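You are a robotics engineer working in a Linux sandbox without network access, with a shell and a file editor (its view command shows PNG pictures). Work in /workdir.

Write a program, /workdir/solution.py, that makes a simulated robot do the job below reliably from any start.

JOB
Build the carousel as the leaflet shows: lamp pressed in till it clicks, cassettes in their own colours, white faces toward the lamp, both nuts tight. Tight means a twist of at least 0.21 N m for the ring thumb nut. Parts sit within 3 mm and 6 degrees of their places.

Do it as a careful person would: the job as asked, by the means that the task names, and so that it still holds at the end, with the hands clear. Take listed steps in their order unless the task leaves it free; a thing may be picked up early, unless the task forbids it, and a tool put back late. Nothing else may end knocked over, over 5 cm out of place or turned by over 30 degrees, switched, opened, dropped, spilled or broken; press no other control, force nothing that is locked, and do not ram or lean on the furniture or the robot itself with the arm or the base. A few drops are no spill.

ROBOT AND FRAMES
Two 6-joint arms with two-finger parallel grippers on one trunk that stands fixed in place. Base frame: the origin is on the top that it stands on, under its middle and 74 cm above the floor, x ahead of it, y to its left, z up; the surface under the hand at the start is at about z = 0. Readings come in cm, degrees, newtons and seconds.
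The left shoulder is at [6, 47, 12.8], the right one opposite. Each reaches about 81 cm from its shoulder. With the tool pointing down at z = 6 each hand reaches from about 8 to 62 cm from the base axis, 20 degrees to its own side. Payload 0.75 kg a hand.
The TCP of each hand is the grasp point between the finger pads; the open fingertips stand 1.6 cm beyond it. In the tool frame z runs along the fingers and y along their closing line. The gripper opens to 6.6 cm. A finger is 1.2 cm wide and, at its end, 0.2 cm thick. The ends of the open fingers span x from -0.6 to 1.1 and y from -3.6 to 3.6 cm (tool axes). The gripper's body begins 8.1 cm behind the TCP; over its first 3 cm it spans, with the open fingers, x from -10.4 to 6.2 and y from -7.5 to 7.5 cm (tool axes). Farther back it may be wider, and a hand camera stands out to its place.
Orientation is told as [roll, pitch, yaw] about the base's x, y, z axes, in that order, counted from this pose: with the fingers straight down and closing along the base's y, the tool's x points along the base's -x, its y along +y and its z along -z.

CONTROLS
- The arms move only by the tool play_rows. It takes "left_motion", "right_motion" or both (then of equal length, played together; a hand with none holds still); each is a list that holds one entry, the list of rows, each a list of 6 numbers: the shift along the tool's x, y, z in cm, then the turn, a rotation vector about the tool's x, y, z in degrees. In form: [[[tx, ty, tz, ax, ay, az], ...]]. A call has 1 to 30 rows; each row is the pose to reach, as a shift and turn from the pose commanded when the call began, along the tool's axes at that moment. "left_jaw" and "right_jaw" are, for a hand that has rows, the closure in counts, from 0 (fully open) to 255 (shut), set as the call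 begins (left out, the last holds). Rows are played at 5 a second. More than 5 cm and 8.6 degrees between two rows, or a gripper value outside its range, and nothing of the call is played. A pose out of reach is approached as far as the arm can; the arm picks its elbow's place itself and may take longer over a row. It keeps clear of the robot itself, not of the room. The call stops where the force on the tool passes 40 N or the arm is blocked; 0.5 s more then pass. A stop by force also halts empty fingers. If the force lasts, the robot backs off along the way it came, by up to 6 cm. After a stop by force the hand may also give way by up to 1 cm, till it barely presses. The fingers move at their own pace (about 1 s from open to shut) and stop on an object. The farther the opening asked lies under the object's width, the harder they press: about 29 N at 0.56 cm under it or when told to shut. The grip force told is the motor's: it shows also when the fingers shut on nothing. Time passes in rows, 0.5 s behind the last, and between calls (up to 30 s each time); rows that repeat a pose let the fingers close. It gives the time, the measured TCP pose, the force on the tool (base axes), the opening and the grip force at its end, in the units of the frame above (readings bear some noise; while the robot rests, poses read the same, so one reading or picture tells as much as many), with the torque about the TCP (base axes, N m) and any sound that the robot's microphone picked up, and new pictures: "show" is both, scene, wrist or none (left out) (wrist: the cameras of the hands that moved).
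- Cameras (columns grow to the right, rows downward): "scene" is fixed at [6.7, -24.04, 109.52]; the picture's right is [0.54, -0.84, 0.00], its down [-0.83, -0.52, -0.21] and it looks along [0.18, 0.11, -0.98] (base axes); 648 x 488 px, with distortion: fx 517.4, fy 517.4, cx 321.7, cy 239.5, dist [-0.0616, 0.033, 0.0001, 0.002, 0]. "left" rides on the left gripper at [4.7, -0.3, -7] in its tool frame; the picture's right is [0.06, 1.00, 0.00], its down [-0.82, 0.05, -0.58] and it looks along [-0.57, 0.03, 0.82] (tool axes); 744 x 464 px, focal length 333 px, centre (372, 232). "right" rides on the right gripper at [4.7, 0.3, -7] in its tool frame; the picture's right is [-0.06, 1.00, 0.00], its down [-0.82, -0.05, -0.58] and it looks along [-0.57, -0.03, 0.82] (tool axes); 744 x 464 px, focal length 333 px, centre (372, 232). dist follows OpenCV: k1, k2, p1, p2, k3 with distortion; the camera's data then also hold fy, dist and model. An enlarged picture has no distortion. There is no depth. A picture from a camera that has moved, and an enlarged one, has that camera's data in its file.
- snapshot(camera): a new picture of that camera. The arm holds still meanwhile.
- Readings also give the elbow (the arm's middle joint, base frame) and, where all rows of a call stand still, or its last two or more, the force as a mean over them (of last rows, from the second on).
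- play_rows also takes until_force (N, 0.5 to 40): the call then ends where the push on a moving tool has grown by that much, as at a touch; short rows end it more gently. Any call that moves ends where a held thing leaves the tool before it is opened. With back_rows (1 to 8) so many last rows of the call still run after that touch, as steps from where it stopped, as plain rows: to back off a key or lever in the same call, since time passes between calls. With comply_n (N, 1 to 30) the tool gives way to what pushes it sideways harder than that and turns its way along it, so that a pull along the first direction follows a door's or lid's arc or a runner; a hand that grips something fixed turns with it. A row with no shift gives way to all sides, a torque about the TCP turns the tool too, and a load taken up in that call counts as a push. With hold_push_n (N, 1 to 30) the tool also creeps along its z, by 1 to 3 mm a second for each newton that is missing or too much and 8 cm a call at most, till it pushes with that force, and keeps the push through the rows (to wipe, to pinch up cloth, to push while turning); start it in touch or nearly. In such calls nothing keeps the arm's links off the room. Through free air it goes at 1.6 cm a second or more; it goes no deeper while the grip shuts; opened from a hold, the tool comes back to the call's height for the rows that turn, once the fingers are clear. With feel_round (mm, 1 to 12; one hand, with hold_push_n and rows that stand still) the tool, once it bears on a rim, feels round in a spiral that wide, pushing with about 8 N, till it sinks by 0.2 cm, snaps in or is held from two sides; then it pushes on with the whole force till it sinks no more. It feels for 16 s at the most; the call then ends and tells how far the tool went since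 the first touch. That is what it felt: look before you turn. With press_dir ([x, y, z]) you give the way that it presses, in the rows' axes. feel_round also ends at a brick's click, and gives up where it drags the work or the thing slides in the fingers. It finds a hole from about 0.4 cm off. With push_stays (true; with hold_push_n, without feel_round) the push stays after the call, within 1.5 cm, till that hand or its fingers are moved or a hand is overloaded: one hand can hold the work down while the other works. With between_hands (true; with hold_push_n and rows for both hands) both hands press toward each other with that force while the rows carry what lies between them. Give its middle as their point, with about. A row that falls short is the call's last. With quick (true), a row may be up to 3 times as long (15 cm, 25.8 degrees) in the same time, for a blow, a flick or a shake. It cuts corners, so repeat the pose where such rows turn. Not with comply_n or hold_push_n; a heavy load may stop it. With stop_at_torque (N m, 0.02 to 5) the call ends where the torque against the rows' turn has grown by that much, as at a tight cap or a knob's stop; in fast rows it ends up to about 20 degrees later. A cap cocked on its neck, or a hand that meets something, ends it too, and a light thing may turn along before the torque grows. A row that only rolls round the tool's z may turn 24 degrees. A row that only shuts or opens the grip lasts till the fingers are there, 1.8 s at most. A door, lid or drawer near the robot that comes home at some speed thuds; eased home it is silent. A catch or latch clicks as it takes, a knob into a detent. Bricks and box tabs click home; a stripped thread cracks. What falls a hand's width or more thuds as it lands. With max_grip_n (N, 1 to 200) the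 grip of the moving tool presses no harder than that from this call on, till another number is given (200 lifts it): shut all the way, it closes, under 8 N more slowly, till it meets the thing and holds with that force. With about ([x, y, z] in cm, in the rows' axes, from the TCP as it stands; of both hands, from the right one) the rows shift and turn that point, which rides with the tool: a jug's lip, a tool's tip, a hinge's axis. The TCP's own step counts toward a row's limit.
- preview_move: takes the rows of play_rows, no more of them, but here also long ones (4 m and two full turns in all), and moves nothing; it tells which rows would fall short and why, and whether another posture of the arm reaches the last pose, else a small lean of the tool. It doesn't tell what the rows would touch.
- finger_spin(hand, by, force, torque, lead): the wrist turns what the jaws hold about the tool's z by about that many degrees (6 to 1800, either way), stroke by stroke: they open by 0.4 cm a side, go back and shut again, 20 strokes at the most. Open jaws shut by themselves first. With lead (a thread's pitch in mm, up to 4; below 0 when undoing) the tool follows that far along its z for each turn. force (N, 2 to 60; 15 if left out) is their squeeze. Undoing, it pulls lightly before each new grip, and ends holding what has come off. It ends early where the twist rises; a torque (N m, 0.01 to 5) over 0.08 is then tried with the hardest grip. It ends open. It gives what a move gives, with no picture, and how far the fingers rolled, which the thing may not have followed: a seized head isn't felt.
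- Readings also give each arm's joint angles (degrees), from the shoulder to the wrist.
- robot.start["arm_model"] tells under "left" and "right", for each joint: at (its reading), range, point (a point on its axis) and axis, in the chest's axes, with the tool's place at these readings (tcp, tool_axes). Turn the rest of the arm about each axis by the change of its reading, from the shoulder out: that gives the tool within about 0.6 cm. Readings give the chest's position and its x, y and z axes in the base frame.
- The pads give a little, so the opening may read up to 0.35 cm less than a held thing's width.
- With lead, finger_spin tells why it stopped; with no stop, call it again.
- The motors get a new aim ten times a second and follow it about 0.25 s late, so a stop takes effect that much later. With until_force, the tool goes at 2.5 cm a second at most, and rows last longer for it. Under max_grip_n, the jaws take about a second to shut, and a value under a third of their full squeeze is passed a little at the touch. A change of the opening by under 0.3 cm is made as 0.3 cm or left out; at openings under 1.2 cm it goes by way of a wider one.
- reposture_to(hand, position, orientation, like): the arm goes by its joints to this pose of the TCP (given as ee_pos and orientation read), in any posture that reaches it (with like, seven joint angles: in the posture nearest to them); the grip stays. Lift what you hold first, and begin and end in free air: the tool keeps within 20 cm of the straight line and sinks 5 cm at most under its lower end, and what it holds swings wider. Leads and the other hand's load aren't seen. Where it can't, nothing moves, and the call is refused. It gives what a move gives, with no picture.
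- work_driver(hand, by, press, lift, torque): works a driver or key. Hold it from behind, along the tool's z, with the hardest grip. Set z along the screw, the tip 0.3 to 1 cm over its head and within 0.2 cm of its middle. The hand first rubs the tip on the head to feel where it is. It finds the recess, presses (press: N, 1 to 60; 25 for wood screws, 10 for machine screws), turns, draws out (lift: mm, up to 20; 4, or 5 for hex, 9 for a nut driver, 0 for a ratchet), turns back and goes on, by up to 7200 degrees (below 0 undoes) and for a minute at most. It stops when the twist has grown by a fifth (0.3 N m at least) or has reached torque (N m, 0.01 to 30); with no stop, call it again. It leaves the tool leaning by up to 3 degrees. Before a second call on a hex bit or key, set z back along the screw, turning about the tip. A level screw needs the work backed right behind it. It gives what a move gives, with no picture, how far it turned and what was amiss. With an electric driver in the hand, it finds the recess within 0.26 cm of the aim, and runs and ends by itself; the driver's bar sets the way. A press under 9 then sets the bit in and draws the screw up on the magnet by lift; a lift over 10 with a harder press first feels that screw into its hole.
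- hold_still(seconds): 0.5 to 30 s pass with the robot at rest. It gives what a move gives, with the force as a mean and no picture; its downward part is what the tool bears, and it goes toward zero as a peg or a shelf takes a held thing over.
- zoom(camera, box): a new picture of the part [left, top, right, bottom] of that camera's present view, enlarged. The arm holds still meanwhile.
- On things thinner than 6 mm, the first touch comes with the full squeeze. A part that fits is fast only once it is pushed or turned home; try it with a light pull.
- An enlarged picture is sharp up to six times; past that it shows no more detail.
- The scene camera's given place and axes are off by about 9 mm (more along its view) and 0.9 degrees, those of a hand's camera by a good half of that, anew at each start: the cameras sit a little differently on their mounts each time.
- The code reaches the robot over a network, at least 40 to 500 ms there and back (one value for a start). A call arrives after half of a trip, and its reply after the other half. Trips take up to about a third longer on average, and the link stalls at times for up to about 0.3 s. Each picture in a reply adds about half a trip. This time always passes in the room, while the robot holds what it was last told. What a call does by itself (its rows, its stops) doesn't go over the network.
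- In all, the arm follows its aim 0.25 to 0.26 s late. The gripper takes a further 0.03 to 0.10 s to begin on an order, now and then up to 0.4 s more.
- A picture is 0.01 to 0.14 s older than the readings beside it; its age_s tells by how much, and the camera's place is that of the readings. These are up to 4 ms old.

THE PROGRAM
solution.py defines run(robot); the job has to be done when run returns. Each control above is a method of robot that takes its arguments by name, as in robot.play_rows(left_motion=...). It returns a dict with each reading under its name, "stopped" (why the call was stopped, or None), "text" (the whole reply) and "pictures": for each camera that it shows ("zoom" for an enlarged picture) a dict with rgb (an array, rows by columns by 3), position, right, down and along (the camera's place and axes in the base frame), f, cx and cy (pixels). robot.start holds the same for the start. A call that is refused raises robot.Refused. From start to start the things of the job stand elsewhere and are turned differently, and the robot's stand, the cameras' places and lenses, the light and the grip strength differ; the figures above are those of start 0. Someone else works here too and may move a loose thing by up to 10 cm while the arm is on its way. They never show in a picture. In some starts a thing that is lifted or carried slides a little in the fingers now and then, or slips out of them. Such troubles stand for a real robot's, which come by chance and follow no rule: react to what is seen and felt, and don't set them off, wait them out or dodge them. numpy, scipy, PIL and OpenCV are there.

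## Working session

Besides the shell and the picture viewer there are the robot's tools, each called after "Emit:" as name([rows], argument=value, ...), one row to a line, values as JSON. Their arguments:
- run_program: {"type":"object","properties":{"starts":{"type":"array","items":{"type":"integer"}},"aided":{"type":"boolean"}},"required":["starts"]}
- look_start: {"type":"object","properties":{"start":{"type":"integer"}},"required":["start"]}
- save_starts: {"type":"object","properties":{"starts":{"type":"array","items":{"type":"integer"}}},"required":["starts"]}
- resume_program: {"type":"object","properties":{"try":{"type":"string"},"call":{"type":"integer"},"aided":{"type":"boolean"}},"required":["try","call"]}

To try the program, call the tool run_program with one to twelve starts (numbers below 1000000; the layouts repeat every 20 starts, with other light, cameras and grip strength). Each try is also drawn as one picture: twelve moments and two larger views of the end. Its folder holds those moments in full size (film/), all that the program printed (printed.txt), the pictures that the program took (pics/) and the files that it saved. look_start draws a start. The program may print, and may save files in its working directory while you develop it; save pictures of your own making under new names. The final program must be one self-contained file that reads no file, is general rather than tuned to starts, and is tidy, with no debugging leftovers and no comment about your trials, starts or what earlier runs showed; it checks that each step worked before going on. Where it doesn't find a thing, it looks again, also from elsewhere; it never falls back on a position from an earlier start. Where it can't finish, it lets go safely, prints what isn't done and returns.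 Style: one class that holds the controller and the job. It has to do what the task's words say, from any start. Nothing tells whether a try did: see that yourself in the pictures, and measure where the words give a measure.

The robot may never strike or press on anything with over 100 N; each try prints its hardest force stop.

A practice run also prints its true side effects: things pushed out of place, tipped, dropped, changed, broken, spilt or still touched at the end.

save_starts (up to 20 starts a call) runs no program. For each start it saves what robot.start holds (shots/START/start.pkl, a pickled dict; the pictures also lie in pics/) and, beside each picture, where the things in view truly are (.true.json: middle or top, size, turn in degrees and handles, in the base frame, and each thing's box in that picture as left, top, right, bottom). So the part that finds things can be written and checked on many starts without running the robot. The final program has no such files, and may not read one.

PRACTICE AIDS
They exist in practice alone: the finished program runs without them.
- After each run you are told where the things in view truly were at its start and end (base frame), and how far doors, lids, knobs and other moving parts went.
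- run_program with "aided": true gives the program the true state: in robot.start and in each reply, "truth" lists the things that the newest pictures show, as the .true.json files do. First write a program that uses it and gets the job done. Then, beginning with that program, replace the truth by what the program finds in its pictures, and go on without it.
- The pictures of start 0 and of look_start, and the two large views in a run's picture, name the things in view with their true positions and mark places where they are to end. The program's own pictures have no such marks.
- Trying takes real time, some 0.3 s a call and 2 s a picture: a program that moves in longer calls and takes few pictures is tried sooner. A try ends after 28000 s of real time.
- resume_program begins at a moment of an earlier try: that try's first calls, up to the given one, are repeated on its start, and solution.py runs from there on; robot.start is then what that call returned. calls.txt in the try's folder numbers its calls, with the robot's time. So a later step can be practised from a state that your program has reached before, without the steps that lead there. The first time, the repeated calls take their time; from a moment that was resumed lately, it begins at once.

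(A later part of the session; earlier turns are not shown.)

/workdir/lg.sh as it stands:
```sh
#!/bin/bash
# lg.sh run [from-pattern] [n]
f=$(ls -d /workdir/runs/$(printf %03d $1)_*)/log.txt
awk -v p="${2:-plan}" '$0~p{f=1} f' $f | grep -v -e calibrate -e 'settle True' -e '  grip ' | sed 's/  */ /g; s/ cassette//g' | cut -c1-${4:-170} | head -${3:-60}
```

```bash
cd /workdir && cat dev/p3_vision.py dev/p4_arm.py
```

```text
# ---------------------------------------------------------------- pictures

def camera_pose(picture):
    """The camera's pose as the picture tells it: x right, y down, z along the view."""
    axes = np.c_[picture["right"], picture["down"], picture["along"]]
    return pose(Rotation.from_matrix(axes).as_matrix(), picture["position"])


def make_view(picture):
    rgb = np.ascontiguousarray(picture["rgb"])
    f, centre = picture["f"], np.array([picture["cx"], picture["cy"]]) - 0.5
    if picture.get("dist") is not None:
        given, plain = ([[f, 0, centre[0]], [0, fy, centre[1]], [0, 0, 1]] for fy in (picture.get("fy", f), f))
        rgb = cv2.undistort(rgb, np.array(given), np.array(picture["dist"], float), None, np.array(plain))
    return Record(rgb=rgb.astype(np.float32), f=f, centre=centre, size=np.array(rgb.shape[1::-1]),
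                  pose=camera_pose(picture), tint=np.ones(3), hidden=np.zeros(rgb.shape[:2], np.uint8), maps={})


def project(view, points):
    local = apply(inv(view.pose), points)
    return view.f * local[..., :2] / np.maximum(local[..., 2:], 0.1) + view.centre


def rays(view, pixels):
    flat = (np.asarray(pixels, float) - view.centre) / view.f
    return unit(np.concatenate([flat, np.ones_like(flat[..., :1])], -1)) @ view.pose[:3, :3].T


def pick(image, pixels):
    index = np.clip(np.rint(pixels), 0, np.array(image.shape[1::-1]) - 1).astype(int)
    return image[index[..., 1], index[..., 0]]


def sample(image, pixels):
    pixels = pixels.astype(np.float32)
    return cv2.remap(image, pixels[..., 0], pixels[..., 1], cv2.INTER_LINEAR, borderMode=cv2.BORDER_REPLICATE)


def shows(view, pixels, margin=1):
    return ((pixels >= margin) & (pixels <= view.size - 1 - margin)).all(-1) & (pick(view.hidden, pixels) == 0)


def hide(view, pixels, margin=3):
    corners = cv2.convexHull(np.clip(pixels, -5000, 5000).round().astype(np.int32))
    cv2.fillConvexPoly(view.hidden, corners, 1)
    cv2.polylines(view.hidden, [corners], True, 1, 2 * margin + 1)


def hide_fingers(view, tool, width):
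    for side in (-1, 1):
        pixels = project(view, apply(tool, finger_corners(width, side)))
        inner = pixels[4] + (pixels[4] - pixels[2])
        hide(view, np.r_[pixels, [inner]])
        hide(view, np.array([pixels[5], inner, pixels[5] + [900 * side, -30], inner + [900 * side, 0]]))


def likeness(view, stuff):
    """For each pixel, from 0 to 1, how much it looks like that stuff."""
    if "hsv" not in view.maps:
        smooth = cv2.GaussianBlur(view.rgb, (0, 0), 0.8) / np.float32(255 * view.tint)
        view.maps["hsv"] = cv2.split(cv2.cvtColor(smooth, cv2.COLOR_RGB2HSV))
        view.maps["edge"] = ramp(norm(cv2.morphologyEx(np.sqrt(view.rgb + 8), cv2.MORPH_GRADIENT, np.ones((3, 3)))), 1, 3)
    if stuff not in view.maps:
        view.maps[stuff] = colour_likeness(stuff, *view.maps["hsv"]).astype(np.float32)
    return view.maps[stuff]


def colour_likeness(stuff, hue, sat, val):
    if stuff == "black":
        return ramp(val, 0.45, 0.28)
    if stuff == "glass":
        return ramp(val, 0.15, 0.3)
    if stuff == "white":
        return ramp(sat, 0.30, 0.18) * ramp(val, 0.25, 0.40)
    if stuff in ("grey", "metal"):
        return ramp(sat, 0.35, 0.20) if stuff == "grey" else ramp(sat, 0.6, 0.4)
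    centre, width, palest = TINGES[stuff]
    like = ramp(np.abs(wrap(hue - centre)), 1.6 * width, width) * ramp(val, 0.05, 0.10) * ramp(sat, palest, palest + 0.15)
    if stuff in ("brown", "orange"):
        vivid = ramp(sat + 0.6 * val, 0.76, 0.94)
        like *= 0.15 + 0.85 * (vivid if stuff == "orange" else 1 - vivid)
    return np.maximum(like, 0.4 * ramp(val, 0.30, 0.20)) if stuff == "brown" else like


# ---------------------------------------------------------------- laying a model on the pictures' edges

def visible_edges(view, shape, T, others=(), most=900, aside=1.5):
    """A model's edge points that the view should show, and what lies on either side of each."""
    eye = view.pose[:3, 3]
    points, ways = outline(shape, apply(inv(T), eye))
    world = apply(T, points)
    pixels, far = project(view, world), norm(world - eye)
    along = project(view, world + 0.01 * ways @ T[:3, :3].T) - pixels
    covered = np.cumsum(np.minimum(norm(along) * SPACING / 0.01, 2)) // 2
    keep = np.flatnonzero(shows(view, pixels, 3) & (np.diff(covered, prepend=0) > 0))
    keep = keep[np.linspace(0, len(keep) - 1, min(2 * most, len(keep))).astype(int)]
    keep = keep[cast(shape, T, eye, unit(world[keep] - eye))[0] > far[keep] - 0.12]
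    across = unit(along[keep])[:, ::-1] * [-1, 1]
    beside = rays(view, np.concatenate([pixels[keep] + side * across for side in (-aside, aside)]))
    depth, made_of = cast(shape, T, eye, beside)
    clear = np.ones(len(keep), bool)
    for other, place in others:
        nearer = cast(other, place, eye, beside)[0]
        clear &= (nearer.reshape(2, -1) > far[keep] - 0.1).all(0)
        made_of[nearer < depth] = 0
    return Record(view=view, points=points[keep[clear]], pixels=pixels[keep[clear]], across=across[clear],
                  stuffs=made_of.reshape(2, -1)[:, clear])


def scan(edges, reach):
    """Note the picture's edges across each model point, and how well their colours suit it."""
    view, pad = edges.view, 3
    steps = np.arange(-reach - pad, reach + pad + 1)
    track = edges.pixels[:, None] + steps[:, None] * edges.across[:, None]
    along = edges.across[:, None, ::-1] * [1, -1]
    colours = np.sqrt(sum(sample(view.rgb, track + k * along) for k in (-2, -1, 0, 1, 2)) / 5 + 8)
    slope = norm(colours[:, 2:] - colours[:, :-2])
    before, here, after = slope[:, 1:-3], slope[:, 2:-2], slope[:, 3:-1]
    fraction = (after - before) / np.maximum(4 * here - 2 * (before + after), 1e-6)
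    edges.offsets = steps[pad:-pad] + np.clip(fraction, -0.5, 0.5)
    edges.strength = np.where((here >= before) & (here > after), here ** 2 / (here ** 2 + 0.8 ** 2) + 0.04 * here, 0)
    edges.strength *= shows(view, track[:, pad:-pad])
    far, near = (np.s_[:, :-2 * pad], np.s_[:, 2 * pad:]), (np.s_[:, 1:-5], np.s_[:, 5:-1])
    for k in (0, 1):
        for index in set(edges.stuffs[k]) - {0}:
            rows = edges.stuffs[k] == index
            like = sample(likeness(view, STUFFS[index]), track[rows])
            edges.strength[rows] *= 0.03 + np.maximum(like[far[k]], like[near[k]])
            if index >= len(PLAIN):
                border = (edges.stuffs[1 - k][rows] != index)[:, None]
                edges.strength[rows] *= np.where(border, 1 - 0.8 * like[far[1 - k]], 1)
    return edges


def match(edges, T, blur):
    """How far each point lies from its edge (pixels), how sure that is, and how it changes as T is nudged."""
    view, arm = edges.view, edges.points @ T[:3, :3].T
    local = apply(inv(view.pose), arm + T[:3, 3])
    moved = ((project(view, arm + T[:3, 3]) - edges.pixels) * edges.across).sum(1)
    apart = edges.offsets - moved[:, None]
    odds = edges.strength * np.exp(-0.5 * (apart / blur) ** 2)
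    total = odds.sum(1)
    grad = np.c_[edges.across, -(edges.across * local[:, :2]).sum(1) / local[:, 2]] * view.f / local[:, 2:]
    grad = grad @ view.pose[:3, :3].T
    return (odds * apart).sum(1) / (total + 1e-9), total / (total + 0.15), np.c_[grad, np.radians(np.cross(arm, grad))]


def fit(views, shape, start, spread, reach=12, others=(), about=None):
    """The pose that lays a model on the views' edges, and the share of its edges that were found.

    It is sought within `reach` pixels of `start`; `spread` is how far it may shift and turn in the frame `about`.
    """
    T, about = start, shift(*start[:3, 3]) if about is None else about
    lever = np.kron(np.eye(2), about[:3, :3].T)
    lever[:3, 3:] = about[:3, :3].T @ np.radians(np.cross(np.eye(3), about[:3, 3] - start[:3, 3])).T
    prior = lever.T @ np.diag(1 / np.asarray(spread, float) ** 2) @ lever
    blurs = [0.9, 0.9]
    while blurs[0] < reach / 2.2:
        blurs.insert(0, blurs[0] * 1.8)
    for blur in blurs:
        sets = [visible_edges(view, shape, T, others, 900 if blur < 2 else 450) for view in views]
        sets = [scan(edges, int(3 * blur + 2)) for edges in sets if len(edges.points) > 8]
        if not sets:
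            return Record(pose=start, share=0.0)
        for _ in range(5):
            miss, sure, slope = (np.concatenate(a) for a in zip(*(match(edges, T, blur) for edges in sets)))
            weight = sure / (1.5 * blur) ** 2
            info = slope.T @ (slope * weight[:, None]) + prior
            T = nudge(T, np.linalg.solve(info, slope.T @ (weight * miss) + prior @ gap(start, T)))
    return Record(pose=T, share=float(np.mean(sure * (np.abs(miss) < 1.2))))


def refit(view, shape, start, spread, reach, others=(), about=None):
    """Fit a model that has most likely stayed put: it is sought farther off only if that fits clearly better."""
    best = None
    for pixels in (3, 7, 14, 28, 50):
        if pixels <= reach and (best is None or best.share < 0.8):
            found = fit([view], shape, start, spread, pixels, others, about)
            best = found if best is None or found.share > best.share + 0.04 else best
    return best


def surface(view, shape, T):
    """Pixels all over a model, with what it is made of there and how high that lies."""
    corners, eye = project(view, apply(T, shape.points)), view.pose[:3, 3]
    pixels = np.stack(np.meshgrid(*np.linspace(corners.min(0), corners.max(0), 40).T), -1).reshape(-1, 2)
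    depth, made_of = cast(shape, T, eye, rays(view, pixels))
    hit = shows(view, pixels) & (made_of > 0)
    return pixels[hit], made_of[hit], eye[2] + depth[hit] * rays(view, pixels[hit])[:, 2]


def coloured(view, shape, T, stuff):
    """How much of what should be this stuff looks like it, judged on the well lit top where that shows."""
    pixels, made_of, heights = surface(view, shape, T)
    own = made_of == STUFFS.index(stuff)
    top = own & (heights > apply(T, shape.points)[:, 2].max() - 0.1)
    return float(pick(likeness(view, stuff), pixels[top if top.sum() > 12 else own]).mean()) if own.any() else 0.0


def sweep(views, shape, poses, shifts):
    """How well the model's borders suit the views, for each pose and each shift of it."""
    total, count = np.zeros((2, len(poses), len(shifts)))
    for i, T in enumerate(poses):
        for view in views:
            aside = max(1.5, 0.25 * view.f / norm(apply(T, shape.middle) - view.pose[:3, 3]))
            edges = visible_edges(view, shape, T, (), 120, aside)
            border = edges.stuffs[0] != edges.stuffs[1]
            if border.sum() < 8:
                continue
            world, stuffs = apply(T, edges.points[border]), edges.stuffs[:, border]
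            pixels = project(view, world + shifts[:, None])
            sides = [pixels + side * edges.across[border] for side in (-aside, aside)]
            suit = ramp(norm(np.sqrt(pick(view.rgb, sides[0]) + 8) - np.sqrt(pick(view.rgb, sides[1]) + 8)), 0.3, 2.0)
            for k in (0, 1):
                for index in set(stuffs[k]) - {0}:
                    rows, like = stuffs[k] == index, likeness(view, STUFFS[index])
                    suit[:, rows] *= pick(like, sides[k][:, rows])
                    if index >= len(PLAIN):
                        suit[:, rows] *= 1 - 0.8 * pick(like, sides[1 - k][:, rows])
            seen = shows(view, pixels)
            total[i] += (suit * seen).sum(1)
            count[i] += seen.sum(1)
    return total / (count + 20)


def grid(reach, step):
    ticks = np.arange(-round(reach / step), round(reach / step) + 1) * step
    return np.array([[x, y, 0.0] for x in ticks for y in ticks])


def vote(views, cells, probes):
    """How well the views suit a thing at each cell. A probe is a stuff, points round the cell, and a weight."""
    total, count = np.zeros((2, len(cells)))
    for view in views:
        inside = np.flatnonzero(shows(view, project(view, cells + probes[0][1].mean(0))))
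        if not len(inside):
            continue
        spread = 1 + 2 * round(0.4 * view.f / np.median(norm(cells[inside] - view.pose[:3, 3])))
        for stuff, points, weight in probes:
            like = likeness(view, stuff)
            if weight > 0:
                like = cv2.dilate(like, np.ones((spread, spread)))
            pixels = project(view, cells[inside, None] + points)
            seen = shows(view, pixels)
            total[inside] += weight * (pick(like, pixels) * seen).mean(1)
            count[inside] += max(weight, 0) * seen.mean(1)
    return total / (count + 0.5)


def peaks(cells, score, count, apart):
    """The indices of the best cells that lie well apart."""
    score, best = score.copy(), []
    while len(best) < count and score.max() > 0.05:
        best.append(score.argmax())
        score[norm(cells - cells[best[-1]]) < apart] = 0
    return best


# ---------------------------------------------------------------- the arms' kinematics

JOINTS = [0, 1, 3, 4, 5, 6]
WRIST_REACH = 58.5
STIFFNESS = np.array([200, 225, 450, 100, 140, 26])  # N m per radian


def make_arm(name, start):
    """`q` are the joints as read, `aim` as commanded; `offsets` and `mount` turn readings into true poses."""
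    chain, chest = start["arm_model"][name], pose(np.transpose(start["chest axes"]), start["chest position"])
    points = apply(chest, np.array(chain["point"])[JOINTS])
    home = chest @ pose(Rotation.from_matrix(np.transpose(chain["tool_axes"])).as_matrix(), chain["tcp"])
    return Record(name=name, side=np.sign(points[1, 1]), shoulder=points[1], points=points, home=home,
                  axes=unit(np.array(chain["axis"], float)[JOINTS]) @ chest[:3, :3].T,
                  zero=np.array(chain["at"], float)[JOINTS], limits=np.array(chain["range"], float)[JOINTS],
                  wrist=apply(inv(home), points[4]), offsets=np.zeros(6), mount=None, told_mount=None, tint=np.ones(3),
                  q=None, aim=None, width=None, force=None, load=None, grip=None)


def forward(arm, q):
    """The tool's pose, how each joint nudges it (per degree), and the joints' places."""
    T, axes, points = np.eye(4), [], []
    for axis, point, angle in zip(arm.axes, arm.points, q - arm.zero):
        axes.append(T[:3, :3] @ axis)
        points.append(apply(T, point))
        R = rot(axis * angle)
        T = T @ pose(R, point - R @ point)
    T, axes, points = T @ arm.home, np.array(axes), np.array(points)
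    return T, np.c_[np.radians(np.cross(axes, T[:3, 3] - points)), axes].T, points


def tool_pose(arm, q=None):
    """Where the tool truly is at these readings."""
    return forward(arm, (arm.q if q is None else q) + arm.offsets)[0]


def solve(arm, T, seed=None):
    """The joint readings that truly put the tool at T, with the elbow up and the wrist bent down; None if there are none."""
    wrist = apply(T, arm.wrist) - arm.shoulder
    if norm(wrist) > WRIST_REACH + 1.7:
        return None
    if seed is None:
        waist = arm.zero[0] + wrap(heading(wrist) - heading(arm.points[4] - arm.shoulder)) * arm.axes[0, 2]
        seed = np.array([waist, 0, 90, 0, 90, 0])
        now, slope, _ = forward(arm, seed)
        seed[5] = rotvec(inv(now) @ T)[2] * np.sign(slope[3:, 5] @ now[:3, 2])
    q = seed + arm.offsets
    for _ in range(40):
        now, slope, _ = forward(arm, q)
        miss = gap(T, now)
        if norm(miss) < 0.003:
            q -= arm.offsets
            q[5] = wrap(q[5])
            return q if (q > arm.limits[:, 0] + 3).all() and (q < arm.limits[:, 1] - 3).all() else None
        step = np.linalg.solve(slope.T @ slope + 1e-4 * np.eye(6), slope.T @ miss)
        q += step * min(1, 25 / np.abs(step).max())
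    return None


def within_reach(arm, T, pivot, reach=WRIST_REACH):
    """T, leant toward the shoulder about a pivot (in the tool's frame) as little as the arm needs."""
    point = apply(T, pivot)
    axis = unit(np.cross(point - arm.shoulder, [0, 0, 1]))
    for angle in np.arange(0, 70, 0.5):
        leant = shift(*point) @ turn(*axis * angle) @ shift(*-point) @ T
        if norm(apply(leant, arm.wrist) - arm.shoulder) <= reach:
            break
    return leant


def slack(arm, q):
    """The middle and the half width of the band within which each joint's command leaves it at rest."""
    T, _, points = forward(arm, q)
    out = norm((points[4] - arm.shoulder)[:2])
    droop = 0.55 * T[:3, 2] @ unit((points[4] - arm.shoulder) * [1, 1, 0])
    return (np.array([0, -0.045 * (out - 13), -0.4, 0, -0.05 - droop, 0]),
            np.array([0.14, 0.38 + 0.014 * out, 0.45, 0.16, 0.27, 0.15]))


def strain(arm, force, point):
    """How far the joints' commands must lie beyond the joints for a force (N) at a point in the tool's frame."""
    T, slope, _ = forward(arm, arm.q + arm.offsets)
    torques = slope.T @ np.r_[np.degrees(force), np.cross(T[:3, :3] @ point, force)] / 100
    return np.degrees(torques / STIFFNESS)


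def refine(arm, q, told):
    """Joint readings, sharpened by the tool pose that is read with them."""
    now, slope, _ = forward(arm, q)
    weights = np.array([100, 100, 100, 10, 10, 10.0])
    return q + np.linalg.solve(slope.T @ (slope * weights[:, None]) + np.eye(6), slope.T @ (weights * gap(told, now)))


def hand_pose(position, facing, pitch=0.0):
    """The tool pointing down with its camera looking along the heading `facing`, then pitched that way."""
    return pose(rot((0, 0, facing)) @ rot((0, -pitch, 0)) @ DOWN, position)


def spaced(arm, aims):
    """The commands after the first, with more put between them where a row would be too long."""
    poses, out = [forward(arm, aim)[0] for aim in aims], []
    for a, b, A, B in zip(aims, aims[1:], poses, poses[1:]):
        step = gap(B, A)
        out += list(np.linspace(a, b, 2 + int(max(norm(step[:3]) / 4.6, norm(step[3:]) / 8.3)))[1:])
    return out
```

```bash
cd /workdir && cat dev/p5_things.py dev/dbg.py dev/s_all.py dev/s_nut.py dev/s_nut2.py
```

```text
# ---------------------------------------------------------------- the things: how each is found, held and placed

OPEN = 6.61
FLOOR, CLEAR_HEIGHT, LEAFLET_FOOT = 0.3, 16.0, 51.0
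TABLE = np.array([[x, y, 0] for x in np.arange(8, 60, 0.6) for y in np.arange(-74, 38, 0.6)])
DETOUR = 4.0  # the drawback of setting a thing down on the way
Trouble = RuntimeError


def round_about(radius, z, count=8):
    return polar(radius, np.arange(count) * 360 / count, z)


def upright(*heights):
    return np.array([[0, 0, z] for z in heights])


def stance(place, yaws, probes, tilt=0.5, turning=False):
    """A way to rest on the bench, with the probes that look for it; `turning` ones are tried at several yaws."""
    return Record(place=place, yaws=yaws, probes=probes, turns=np.arange(0, 180, 15) if turning else [0],
                  spread=[1, 1, 0.3 + tilt / 8, tilt, tilt, 6 if len(yaws) > 1 else 0.01])


def grasps_from_above(height, facings, pitches=(0,), leans=(0,), slides=(0,)):
    """Tool poses in a thing's frame, each with its drawback."""
    return [(shift(slide, 0, height) @ hand_pose((0, 0, 0), facing, pitch) @ turn(x=side),
             abs(pitch) / 8 + abs(side) + abs(slide)) for facing in facings for pitch in pitches for side in leans for slide in slides]


def make_thing(name, shape, stances, grasps=(), width=0.0, gape=0.0, goals=(), entry=0.0, push=12, leeway=0.12, round_sided=True):
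    """`width` is what the fingers hold and `gape` how wide they open for it; `entry` is the height of first contact."""
    return Record(name=name, shape=shape, stances=stances, grasps=grasps, width=width, gape=gape, goals=goals, entry=entry,
                  push=push, leeway=leeway, round_sided=round_sided, vividness=(0.15, 0.5) if round_sided else (0.45, 0.75), pose=None, stance=None, seat=None)


def make_cassette(colour):
    flat = np.array([[x, 0, 1] for x in (-4.3, -3, -1, 1, 3, 4.3)])
    beside = np.array([[x, y, 0.5] for x in (-3, 0, 3) for y in (-3, 3)] + [[-6.5, 0, 0.5], [6.5, 0, 0.5]])
    lying = [(colour, flat, 1), (colour, beside, -1)]
    stances = [stance(shift(z=FLOOR), np.arange(0, 360, 15),
                      [(colour, upright(10), 1), (colour, upright(1.8, 4, 6, 7.8), 0.8), (colour, round_about(2.9, 10), -1)])]
    stances += [stance(shift(z=FLOOR + 0.6) @ turn(x=90 * side) @ shift(z=-5), np.arange(0, 360, 15), lying, 6, True)
                for side in (-1, 1)]
    grasps = grasps_from_above(9.2, (0, 180), (0, -12, 12, -24, 24), (0, -4, 4), (0, -0.6, 0.6))
    return make_thing(colour + " cassette", cassette_model(colour), stances, grasps, 1.2, 2.5, [slot(colour)], SLOT_TOP,
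                      round_sided=False)


def make_lamp():
    probes = [("brass", upright(10.2), 1), ("white", upright(9, 2.2), 0.5), ("brass", round_about(1.3, 10), -1)]
    grasps = grasps_from_above(9.6, np.arange(0, 360, 15), np.arange(0, 41, 4))
    return make_thing("lamp", lamp_model(), [stance(shift(z=0.6), [0], probes)], grasps, 1.85, 3.6,
                      [turn(z=yaw) @ shift(z=2.2) for yaw in range(0, 360, 15)], SOCKET_TOP)


def make_sleeve():
    probes = [("black", round_about(2.15, 11.2), 1), ("amber", upright(3.5, 5.5, 7.5), 0.8), ("black", round_about(3.2, 11), -0.7)]
    grasps = grasps_from_above(11.0, np.arange(0, 360, 15), np.arange(0, 31, 6))
    return make_thing("filter sleeve", sleeve_model(), [stance(shift(z=FLOOR), [0], probes)], grasps, 4.6, 6.2,
                      [turn(z=yaw) @ shift(z=PLATE_TOP) for yaw in range(0, 360, 15)], 2.77)


def make_ring():
    probes = [("edge", round_about(radius, z, 16), 1) for radius, z in ((8.7, 1.7), (6.58, 1.7), (2.8, 3.3))]
    probes += [("edge", round_about(7.65, 1.7, 16), -1.5), ("edge", round_about(4.7, 1.7), -0.5)]
    grasps = grasps_from_above(2.65, (90, 270), (0, -10, 10))
    return make_thing("top ring", ring_model(), [stance(shift(z=0.9), np.arange(0, 180, 10), probes, 5)], grasps, 5.7, OPEN,
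                      [turn(z=yaw) @ shift(z=POST_TOP) for yaw in (0, 180)], STUD_TOP, leeway=0.06)


def make_nut(name, side):
    probes = [("brass", upright(2.0), 1), ("white", round_about(1.0, 2.0), 0.5), ("brass", round_about(1.1, 2.0), -1.5)]
    grasps = grasps_from_above(2.05, np.arange(0, 360, 18), (0, 10, 20, 30))
    return make_thing(name, nut_model(), [stance(shift(z=FLOOR), np.arange(0, 72, 12), probes)], grasps, 2.9, 4.4,
                      [shift(PITCH_RADIUS * side, 0, POST_TOP + 0.8) @ turn(z=yaw) for yaw in range(0, 360, 15)], STUD_TOP, 4, 0.06)


def best_sweeps(views, shape, poses, shifts, count):
    """The most promising poses, each at its best shift."""
    score = sweep(views, shape, poses, shifts)
    return [shift(*shifts[score[i].argmax()]) @ poses[i] for i in np.argsort(-score.max(1))[:count]]


def recognise(view, thing, how, spot, reach, guesses=()):
    """Fit a thing, resting in that stance, within `reach` cm of a spot on the bench."""
    poses = [shift(*spot[:2]) @ turn(z=yaw) @ how.place for yaw in how.yaws]
    best = Record(share=-1.0)
    for start in [*guesses, *best_sweeps([view], thing.shape, poses, grid(reach, 0.3), 4)]:
        pixels = 0.45 * view.f / norm(apply(start, thing.shape.middle) - view.pose[:3, 3])
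        found = fit([view], thing.shape, start, how.spread, pixels, about=shift(*spot[:2]))
        if not thing.round_sided and facing_margin(view, thing, found.pose) < 0:
            found = fit([view], thing.shape, found.pose @ turn(z=180), how.spread, 3, about=shift(*spot[:2]))
        found.stance = how
        if how.probes[0][0] in TINGES:
            found.share *= float(ramp(coloured(view, thing.shape, found.pose, how.probes[0][0]), *thing.vividness))
        best = max(best, found, key=lambda one: one.share)
        if best.share > 0.75:
            break
    return best


def facing_margin(view, thing, T):
    """By how much the view favours a cassette's white face being where T has it, not on the other side."""
    pixels, made_of, _ = surface(view, thing.shape, T)
    flipped, made_of_flipped, _ = surface(view, thing.shape, T @ turn(z=180))
    white = likeness(view, "white") * (1 - likeness(view, thing.stances[0].probes[0][0]))
    front, back = (pick(white, at[stuffs == STUFFS.index("white")]) - 0.5 for at, stuffs in ((pixels, made_of), (flipped, made_of_flipped)))
    return float((front.sum() - back.sum()) / (len(front) + len(back) + 15) * 2)


def find(thing, views, cells):
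    """The best fit of a thing at any of the cells, or None."""
    best, best_support = None, 0.0
    for how in thing.stances:
        stuff, points, _ = how.probes[0]
        likely = cells[vote(views, cells, [(stuff, points.mean(0, keepdims=True), 1)]) > 0.1] if len(how.turns) > 1 else cells
        if not len(likely):
            continue
        score = np.max([vote(views, likely, [(stuff, apply(turn(z=yaw), points), weight) for stuff, points, weight in how.probes])
                        for yaw in how.turns], 0)
        for spot in likely[peaks(likely, score, 4, 2.5)]:
            box = apply(shift(*spot) @ how.place, thing.shape.points[::7])
            worth = [shows(view, project(view, box)).mean() ** 3 * view.f / norm(box[0] - view.pose[:3, 3]) for view in views]
            fits = [recognise(views[i], thing, how, spot, 1.2) for i in np.argsort(worth)[::-1][:3] if worth[i] > 1]
            support = sum(max(0, found.share - 0.3) for found in fits)
            if support > best_support:
                best, best_support = max(fits, key=lambda found: found.share), support
            if best_support > 0.6:
                return best
    return best if best_support > 0.15 else None


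def find_base(views, shape, cells, yaws):
    """The base's fit, found by the colours of its slots."""
    def probes(yaw):
        return [(colour, apply(turn(z=yaw) @ slot(colour), [[-1.2, 0, 1.2], [1.2, 0, 1.2]]), 1 / 8) for colour in SLOT_ANGLES]

    scores = np.array([vote(views, cells, probes(yaw)) for yaw in yaws])
    best = Record(pose=None, share=0.0)
    for index in peaks(cells, scores.max(0), 3, 4):
        near = [shift(*cells[index]) @ turn(z=yaws[scores[:, index].argmax()] + more) for more in (-8, -4, 0, 4, 8)]
        found = fit(views, shape, best_sweeps(views, shape, near, grid(1.5, 0.3), 1)[0], [2, 2, 2, 4, 4, 6], 14)
        best = max(best, found, key=lambda one: one.share)
        if best.share > 0.5:
            break
    return best


def gripper_points(opening):
    """Points all over the fingers and the underside of the gripper, in the tool's frame."""
    fingers = [[x, side * (opening / 2 + y), z] for side in (-1, 1) for z, y, back, front in
               ((1.6, 0.25, -0.3, 0.9), (0.6, 0.65, -0.7, 1.1), (-0.5, 1.1, -1.1, 1.3), (-1.5, 1.55, -1.5, 1.5), (-4.5, 2.5, -2.7, 2.7))
               for x in (back, (back + front) / 2, front)]
    rail = [[x, y, -8.1] for x in (-2.2, 2.2) for y in np.linspace(-7.5, 7.5, 9)]
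    housings = [[x, y * side, z] for x, y, z in ((5.2, 1.2, -6), (6.2, 1.2, -7.2), (-6, 2.8, -8.1), (-10.4, 2.8, -9.3))
                for side in (-1, 0, 1)]
    return np.array(fingers + rail + housings)


def distance_to(thing, T, points):
    """How far the nearest of the points lies outside the thing's bounds."""
    local, half = apply(inv(T), points) - thing.shape.middle, thing.shape.size / 2
    if thing.round_sided:
        local, half = np.c_[norm(local[:, :2]), local[:, 2]], half[1:]
    beyond = np.abs(local) - half
    return float((norm(np.maximum(beyond, 0)) + np.minimum(beyond.max(1), 0)).min())


# ---- development hooks
import pickle, traceback, inspect as _inspect
EVENTS, LINES, CLOCK = [], [], [0, 0]
def note(*a):
    LINES.append('%4d %6.1f ' % tuple(CLOCK) + ' '.join(np.array2string(x, precision=2, suppress_small=True, max_line_width=200) if isinstance(x, np.ndarray) else '%.2f' % x if isinstance(x, float) else str(x) for x in a))
class Spy:
    def __init__(s, robot): s.r = robot; s.start = robot.start; s.Refused = robot.Refused
    def __getattr__(s, name):
        def f(**k):
            r = getattr(s.r, name)(**k); CLOCK[0] += 1; CLOCK[1] = r.get('clock', CLOCK[1])
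            known = ('clock', 'left', 'right', 'chest')
            extra = [l for l in r['text'].split('\n') if l and not l.startswith(known)]
            if name not in ('snapshot', 'zoom') and (r['stopped'] or extra or name != 'play_rows'): note('   <', name, ' | '.join(extra).replace('the commanded pose now lies on the row\'s line, as far along as the tool got', '').replace('the force on the tool changed by as much as was asked', 'FORCE')[:500])
            return r
        return f
_make_view, _fit, VIEWS = make_view, fit, []
def make_view(p):
    v = _make_view(p); v.id = len(VIEWS); VIEWS.append(Record(jpg=cv2.imencode('.png', v.rgb.astype(np.uint8))[1], call=CLOCK[0], live=v)); return v
JOB = []
def _event(view, shape, start, r, who, show):
    name = next((t.name for t in JOB[0].parts + [JOB[0].base] if t.shape is shape), 'fingers')
    EVENTS.append((view.id, name, who, start, r.pose, r.share, view.pose))
    if show: note('   fit', who, 'v%d' % view.id, name, r.share, gap(r.pose, start))
def fit(views, shape, start, *a, **k):
    r = _fit(views, shape, start, *a, **k)
    who = _inspect.stack(0)[1].function
    if who != 'refit': _event(views[0], shape, start, r, who, who not in ('recognise', 'find_fingers', 'sight_base', 'find_base'))
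    return r
_recognise = recognise
def recognise(view, thing, how, spot, reach, guesses=()):
    r = _recognise(view, thing, how, spot, reach, guesses)
    if len(guesses): _event(view, thing.shape, guesses[0], r, 'inspect', True)
    return r
_refit = refit
def refit(view, shape, start, *a, **k):
    r = _refit(view, shape, start, *a, **k); _event(view, shape, start, r, _inspect.stack(0)[1].function, True); return r
def spy_on(name):
    f = getattr(Carousel, name)
    def g(s, *a, **k):
        r = f(s, *a, **k)
        d = [x.name for x in a if hasattr(x, 'name')]
        if name == 'plan':
            if r.arm and _inspect.stack(0)[1].function == 'fetch': note(name, *d, r.arm.name, r.direct, r.cost, 'grasp', r.grasp[:3, 3], 'tilt', 180 - lean(r.grasp))
        elif name == 'settle':
            pt = a[2] if len(a) > 2 else (0, 0, 0); note('   settle', r, gap(a[1] @ shift(*pt), tool_pose(a[0]) @ shift(*pt)))
        elif name == 'locate': note(name, *d, r and a[0].pose[:3, 3], r and heading(a[0].pose[:3, 0]), r and lean(a[0].pose))
        elif name == 'calibrate': note(name, r, s.left.offsets, s.right.offsets)
        elif name == 'grip': note('   grip', a[1], '->', a[0].width)
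        elif name == 'see_load': note('   load', r, *([a[0].grip[:3, 3], rotvec(a[0].grip)] if r else []), a[0].width)
        else: note(name, *d, r, 'F', s.right.force)
        return r
    setattr(Carousel, name, g)
for _n in 'plan settle locate calibrate grip see_load inspect take set_down bring_over lower insert search free_spot push press_home screw verify stand_up'.split():
    if hasattr(Carousel, _n): spy_on(_n)
TRACE = []
_play = Carousel.play
def _p(s, arm, *a, **k):
    r = _play(s, arm, *a, **k); TRACE.append((CLOCK[0], arm.name, r, arm.aim.copy(), arm.q.copy(), arm.force.copy(), np.array(s.reply[arm.name + '_torque']))); return r
Carousel.play = _p
def checkpoint(job):
    d = {k: v for k, v in job.__dict__.items() if k not in ('robot', 'reply', 'views')}
    pickle.dump((d, [Record(**{**v.__dict__, 'maps': {}, 'rgb': v.rgb.astype(np.uint8), 'arm': None}) for v in job.views]), open('ck_%d.pkl' % CLOCK[0], 'wb')); note('CHECKPOINT')
def restore(job, path):
    d, job.views = pickle.load(open(path, 'rb'))
    for v in job.views: v.rgb = v.rgb.astype(np.float32)
    def merge(new, old, keys):
        for k in keys: setattr(new, k, getattr(old, k))
    twin = {o.name: n for n, o in zip(job.parts, d['parts'])}
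    for n, o in zip(job.parts + [job.base], d['parts'] + [d['base']]):
        merge(n, o, ('pose', 'seat')); n.stance = None if o.stance is None else n.stances[[x is o.stance for x in o.stances].index(True)]
    for n, o in zip(job.arms, d['arms']):
        merge(n, o, [k for k in o.__dict__ if k != 'load']); n.load = o.load and twin[o.load.name]
    job.scene = d['scene']; job.sightings = d['sightings']
    for s in job.sightings: s.arm = job.arms[s.arm.name == 'right']
    CLOCK[0] = int(path.split('_')[-1][:-4])
RESUME = None
def run(robot):
    t0 = time.time(); spy = Spy(robot)
    if RESUME: spy.start = {**pickle.load(open('/workdir/shots/0/start.pkl', 'rb')), **robot.start}
    job = Carousel(spy); JOB.append(job)
    if RESUME: restore(job, RESUME)
    try: script(job)
    except Exception: note(traceback.format_exc()[-900:]); print(LINES[-1].strip().split('\n')[-1])
    note('real', time.time() - t0)
    pickle.dump((TRACE, [Record(**{**a.__dict__, 'load': None}) for a in job.arms]), open('trace.pkl', 'wb'))
    open('log.txt', 'w').write('\n'.join(LINES) + '\n')
    for v in VIEWS:
        l = v.live; v.data = dict(f=l.f, centre=l.centre, size=l.size, pose=l.pose, tint=l.tint, hidden=cv2.imencode('.png', l.hidden)[1], tool=getattr(l, 'tool', None), arm=getattr(getattr(l, 'arm', None), 'name', 'scene'), q=getattr(l, 'q', None)); v.live = None
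    pickle.dump((VIEWS, EVENTS, [v.id for v in job.views], job.base.pose, [(a.offsets, a.mount) for a in job.arms]), open('dbg.pkl', 'wb'))
def script(job):
    if not RESUME: job.survey()
    for part in job.parts:
        if part.seat is None: checkpoint(job); job.insert(part)
    checkpoint(job)
    job.park(job.right)
def script(job):
    arm = job.right; nut = job.nuts[0]
    job.fetch(nut)
    goal = inv(job.base.pose) @ job.best_goal(arm, nut, arm.grip, [job.base.pose @ g for g in nut.goals])[0]
    checkpoint(job)
    job.bring_over(nut, goal, nut.entry + 0.25)
    def where(tag):
        P = inv(job.base.pose) @ tool_pose(arm) @ arm.grip
        note(tag, P[:3, 3], 'lean %.1f q6 %.1f w %.2f' % (lean(P), arm.q[5], arm.width), 'F', arm.force, 'Tz', job.reply['right_torque'][2])
    for z in (14.4, 14.15, 13.9):
        job.move(arm, job.base.pose @ shift(z=z - goal[2, 3]) @ goal @ inv(arm.grip)); where('down')
    job.grip(arm, 0, max_grip_n=6); where('light')
    for k in range(20):
        ok = job.roll(arm, 144 - arm.q[5], stop_at_torque=0.1); where('fwd')
        nut.pose = tool_pose(arm) @ arm.grip
        job.grip(arm, 4.0)
        if not ok: break
        job.roll(arm, -288)
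        v = job.look(arm); f = refit(v, nut.shape, nut.pose, [.2, .2, .3, 1, 1, 8], 28)
        P = inv(job.base.pose) @ f.pose; note('nut', P[:3, 3], lean(P), heading(P[:3, 0]))
        G = shift(0, 0, 2.05) @ turn(z=heading(-tool_pose(arm)[:3, 0]) - heading(job.base.pose[:3, 0])) @ hand_pose((0, 0, 0), 0)
        job.move(arm, job.base.pose @ shift(goal[0, 3], 0, P[2, 3]) @ G)
        job.grip(arm, 0); arm.grip = inv(tool_pose(arm)) @ f.pose
    checkpoint(job)
    job.roll(arm, -144); job.look(arm)
    job.grip(arm, 0, max_grip_n=200); where('firm')
    for k in range(25):
        job.roll(arm, 1.0, 1.0, rest=2); where('tight')
        if abs(job.reply['right_torque'][2]) > 0.33: break
    job.roll(arm, -0.5, 1.0, rest=2); where('back')
    job.grip(arm, 4.0); job.look(arm)
    r = job.call('finger_spin', hand='right', by=30, force=12, torque=0.3, lead=1.25); note(r['text'][:100], r['text'][-400:], r.keys()); job.look(arm)
def script(job):
    arm = job.right; nut = job.nuts[0]
    def centre():
        v = job.look(arm); f = refit(v, nut.shape, nut.pose, [.2, .2, .3, 1, 1, 8], 28); nut.pose = f.pose
        P = inv(job.base.pose) @ f.pose; note('nut', P[:3, 3], lean(P), heading(P[:3, 0]))
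        return hand_pose(f.pose[:3, 3] + [0, 0, 2.05], heading(-tool_pose(arm)[:3, 0]))
    job.roll(arm, -72); job.move(arm, centre())
    job.grip(arm, 0, max_grip_n=200); G = inv(tool_pose(arm)) @ nut.pose
    out = []; step = 6
    for k in range(70):
        job.roll(arm, step, 3.0, rest=1); t = job.reply['right_torque'][2]
        out.append('%.1f:%.2f' % (arm.q[5], t))
        if t > 0.17: step = 1.5
        if t > 0.55 or arm.q[5] > 160: break
    note(' '.join(out), arm.width, job.reply['right_gripper_force'])
    job.roll(arm, -1.5, 1.0, rest=2); nut.pose = tool_pose(arm) @ G
    job.grip(arm, 4.0); centre()
    r = job.call('finger_spin', hand='right', by=30, force=12, torque=0.25, lead=1.25); centre()
```

```bash
cd /workdir && ./lg.sh 20 bring_over 48 150; ./lg.sh 21 nut 8 600
```

```text
 506 719.7 fit bring_over v6 first nut 0.63 [ 0. 0. -0.01 -0. -0. -0. ]
 509 723.2 bring_over first nut True F [0.7 1.5 3.3]
 510 724.2 down [ 7.56 0. 14.46] lean 0.0 q6 -2.3 w 2.88 F [0.9 1.4 5.5] Tz -0.03
 511 725.2 down [ 7.56 0.02 14.37] lean 0.0 q6 -2.3 w 2.88 F [ 1. 2.1 13.4] Tz -0.01
 512 726.3 down [ 7.67 -0.02 14.17] lean 0.4 q6 -2.3 w 2.91 F [ 1.2 1.8 16.6] Tz -0.01
 513 727.6 light [ 7.67 -0. 13.99] lean 0.2 q6 -2.3 w 2.94 F [ 0.1 -2. 8.4] Tz 0.00
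 514 729.6 fwd [ 7.21 -0.04 13.59] lean 2.2 q6 143.2 w 2.97 F [-1.7 -3.1 5.1] Tz 0.01
 517 733.7 fit script v7 first nut 0.67 [-0.05 0.22 0.21 1.7 0.76 -1.07]
 517 733.7 nut [ 7.41 0.06 13.8 ] 0.43 123.43
 520 742.0 fwd [ 7.23 0.09 13.76] lean 0.4 q6 143.3 w 2.97 F [ 1.5 0.9 -0.2] Tz 0.10
 523 746.0 fit script v8 first nut 0.70 [ 0.09 0.18 -0.05 0.62 -0.16 1.27]
 523 746.0 nut [ 7.42 0.04 13.71] 0.44 -163.07
 526 753.4 fwd [ 7.26 0.04 13.72] lean 0.8 q6 143.4 w 2.97 F [-2.3 -2. 0. ] Tz 0.00
 529 757.6 fit script v9 first nut 0.68 [ 0.04 0.17 -0.08 0.4 -0.42 -1.35]
 529 757.6 nut [ 7.44 0.05 13.65] 0.42 -92.10
 532 765.6 fwd [ 7.18 0.03 13.59] lean 0.5 q6 143.3 w 2.97 F [-1.5 -0.6 1.1] Tz 0.01
 535 769.6 fit script v10 first nut 0.68 [ 0.03 0.24 -0.06 0.4 0.08 -0.58]
 535 769.6 nut [ 7.42 0.07 13.53] 0.36 -19.65
 538 775.5 fwd [ 7.19 0.05 13.46] lean 1.1 q6 143.5 w 2.97 F [-3.3 -5.6 1.9] Tz 0.01
 541 779.6 fit script v11 first nut 0.67 [ 0.04 0.22 -0.05 0.87 -0.34 -2.03]
 541 779.6 nut [ 7.41 0.06 13.41] 0.27 51.37
 544 787.2 fwd [ 7.31 0.06 13.38] lean 0.3 q6 143.2 w 2.97 F [ 2.9 3.7 -0.4] Tz 0.00
 547 791.2 fit script v12 first nut 0.68 [ 0.06 0.12 -0.04 0.47 -0.05 -0.61]
 547 791.2 nut [ 7.45 0.04 13.33] 0.47 124.00
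 550 798.2 fwd [ 7.19 0.03 13.28] lean 1.3 q6 143.2 w 2.97 F [-4.3 -3.5 3.9] Tz 0.02
 553 802.5 fit script v13 first nut 0.67 [ 0.05 0.24 -0.07 0.87 -0.85 -2.44]
 553 802.5 nut [ 7.43 0.04 13.21] 0.55 -165.20
 556 808.3 fwd [ 7.19 0.04 13.22] lean 1.0 q6 143.6 w 2.97 F [ 4.9 5.9 -0.5] Tz 0.05
 559 812.4 fit script v14 first nut 0.65 [ 0.04 0.21 -0.1 0.71 -0.5 0.18]
 559 812.4 nut [ 7.4 0.05 13.13] 0.26 -91.67
 562 816.9 < play_rows stopped in row 5 (right hand): the torque grew by the amount asked; the commanded pose is now the measured one
 562 816.9 fwd [ 6.96 -0.43 13.04] lean 1.2 q6 -73.0 w 2.80 F [ 0.5 -2.8 1.8] Tz -0.09
 563 817.9 CHECKPOINT
 566 820.8 firm [ 7.18 0.11 13.04] lean 0.7 q6 -174.9 w 3.02 F [-1.8 1.7 -0.1] Tz -0.05
 567 822.0 tight [ 7.18 0.11 13.04] lean 0.8 q6 -174.6 w 3.02 F [-3. 1.2 -0.3] Tz 0.09
 568 823.2 tight [ 7.18 0.11 13.04] lean 0.8 q6 -173.7 w 3.02 F [-2.5 1.7 0. ] Tz 0.10
 569 824.5 tight [ 7.18 0.11 13.04] lean 0.7 q6 -172.5 w 3.02 F [-1.9 0.7 -0.1] Tz 0.11
 570 825.7 tight [ 7.18 0.12 13.04] lean 0.8 q6 -171.6 w 3.02 F [-1.9 1.1 0.3] Tz 0.06
 571 826.9 tight [ 7.18 0.12 13.03] lean 0.8 q6 -170.8 w 3.02 F [-0.9 2.8 0.6] Tz 0.10
 572 828.1 tight [ 7.18 0.13 13.03] lean 0.8 q6 -169.7 w 3.02 F [-2.4 0.9 0.1] Tz 0.11
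 573 829.4 tight [ 7.19 0.13 13.03] lean 0.8 q6 -168.7 w 3.02 F [-1.7 2.1 -0.3] Tz 0.06
 574 830.6 tight [ 7.19 0.14 13.03] lean 0.8 q6 -167.9 w 3.02 F [-2.2 1.2 0.1] Tz 0.09
 575 831.8 tight [ 7.19 0.14 13.03] lean 0.8 q6 -166.6 w 3.02 F [-2.3 0.6 -0.3] Tz 0.13
 576 833.0 tight [ 7.19 0.14 13.03] lean 0.8 q6 -165.8 w 3.02 F [-2.1 0.5 0.2] Tz 0.07
 577 834.3 tight [ 7.2 0.15 13.03] lean 0.8 q6 -164.8 w 3.02 F [-2.6 0.5 -0.7] Tz 0.06
 578 835.5 tight [ 7.2 0.14 13.03] lean 0.8 q6 -163.7 w 3.02 F [-1.9 0.3 -0.9] Tz 0.12
 579 836.7 tight [ 7.2 0.15 13.03] lean 0.8 q6 -162.9 w 3.02 F [-3.6 -0.7 0.5] Tz 0.06
 580 838.0 tight [ 7.2 0.15 13.03] lean 0.8 q6 -161.7 w 3.02 F [-3. 0.1 -0.2] Tz 0.08
 565 819.3 fit centre v0 first nut 0.65 [-0.36 0.56 0.06 1.35 0.15 15.19]
 565 819.3 nut [ 7.42 0.06 13.11] 0.16 -146.85
 584 839.7 -139.1:0.01 -133.2:0.14 -127.4:0.19 -126.2:0.21 -124.5:0.23 -123.4:0.23 -122.0:0.31 -120.5:0.25 -119.2:0.33 -117.9:0.33 -116.4:0.41 -114.8:0.36 -113.4:0.47 -112.1:0.49 -110.9:0.50 -109.1:0.53 -108.3:0.58 2.91 28.80
 587 842.2 fit centre v1 first nut 0.65 [ 0.28 -0.02 -0.07 0.43 -0.26 18.86]
 587 842.2 nut [ 7.42 0.03 13.11] 0.89 -163.95
 588 849.5 < finger_spin fingers rolled: 30.0 | strokes: 1
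 589 849.5 fit centre v2 first nut 0.66 [-0.01 -0.03 0.03 0.11 -0.33 -0.11]
 589 849.5 nut [ 7.39 0.03 13.14] 0.93 -164.06
```

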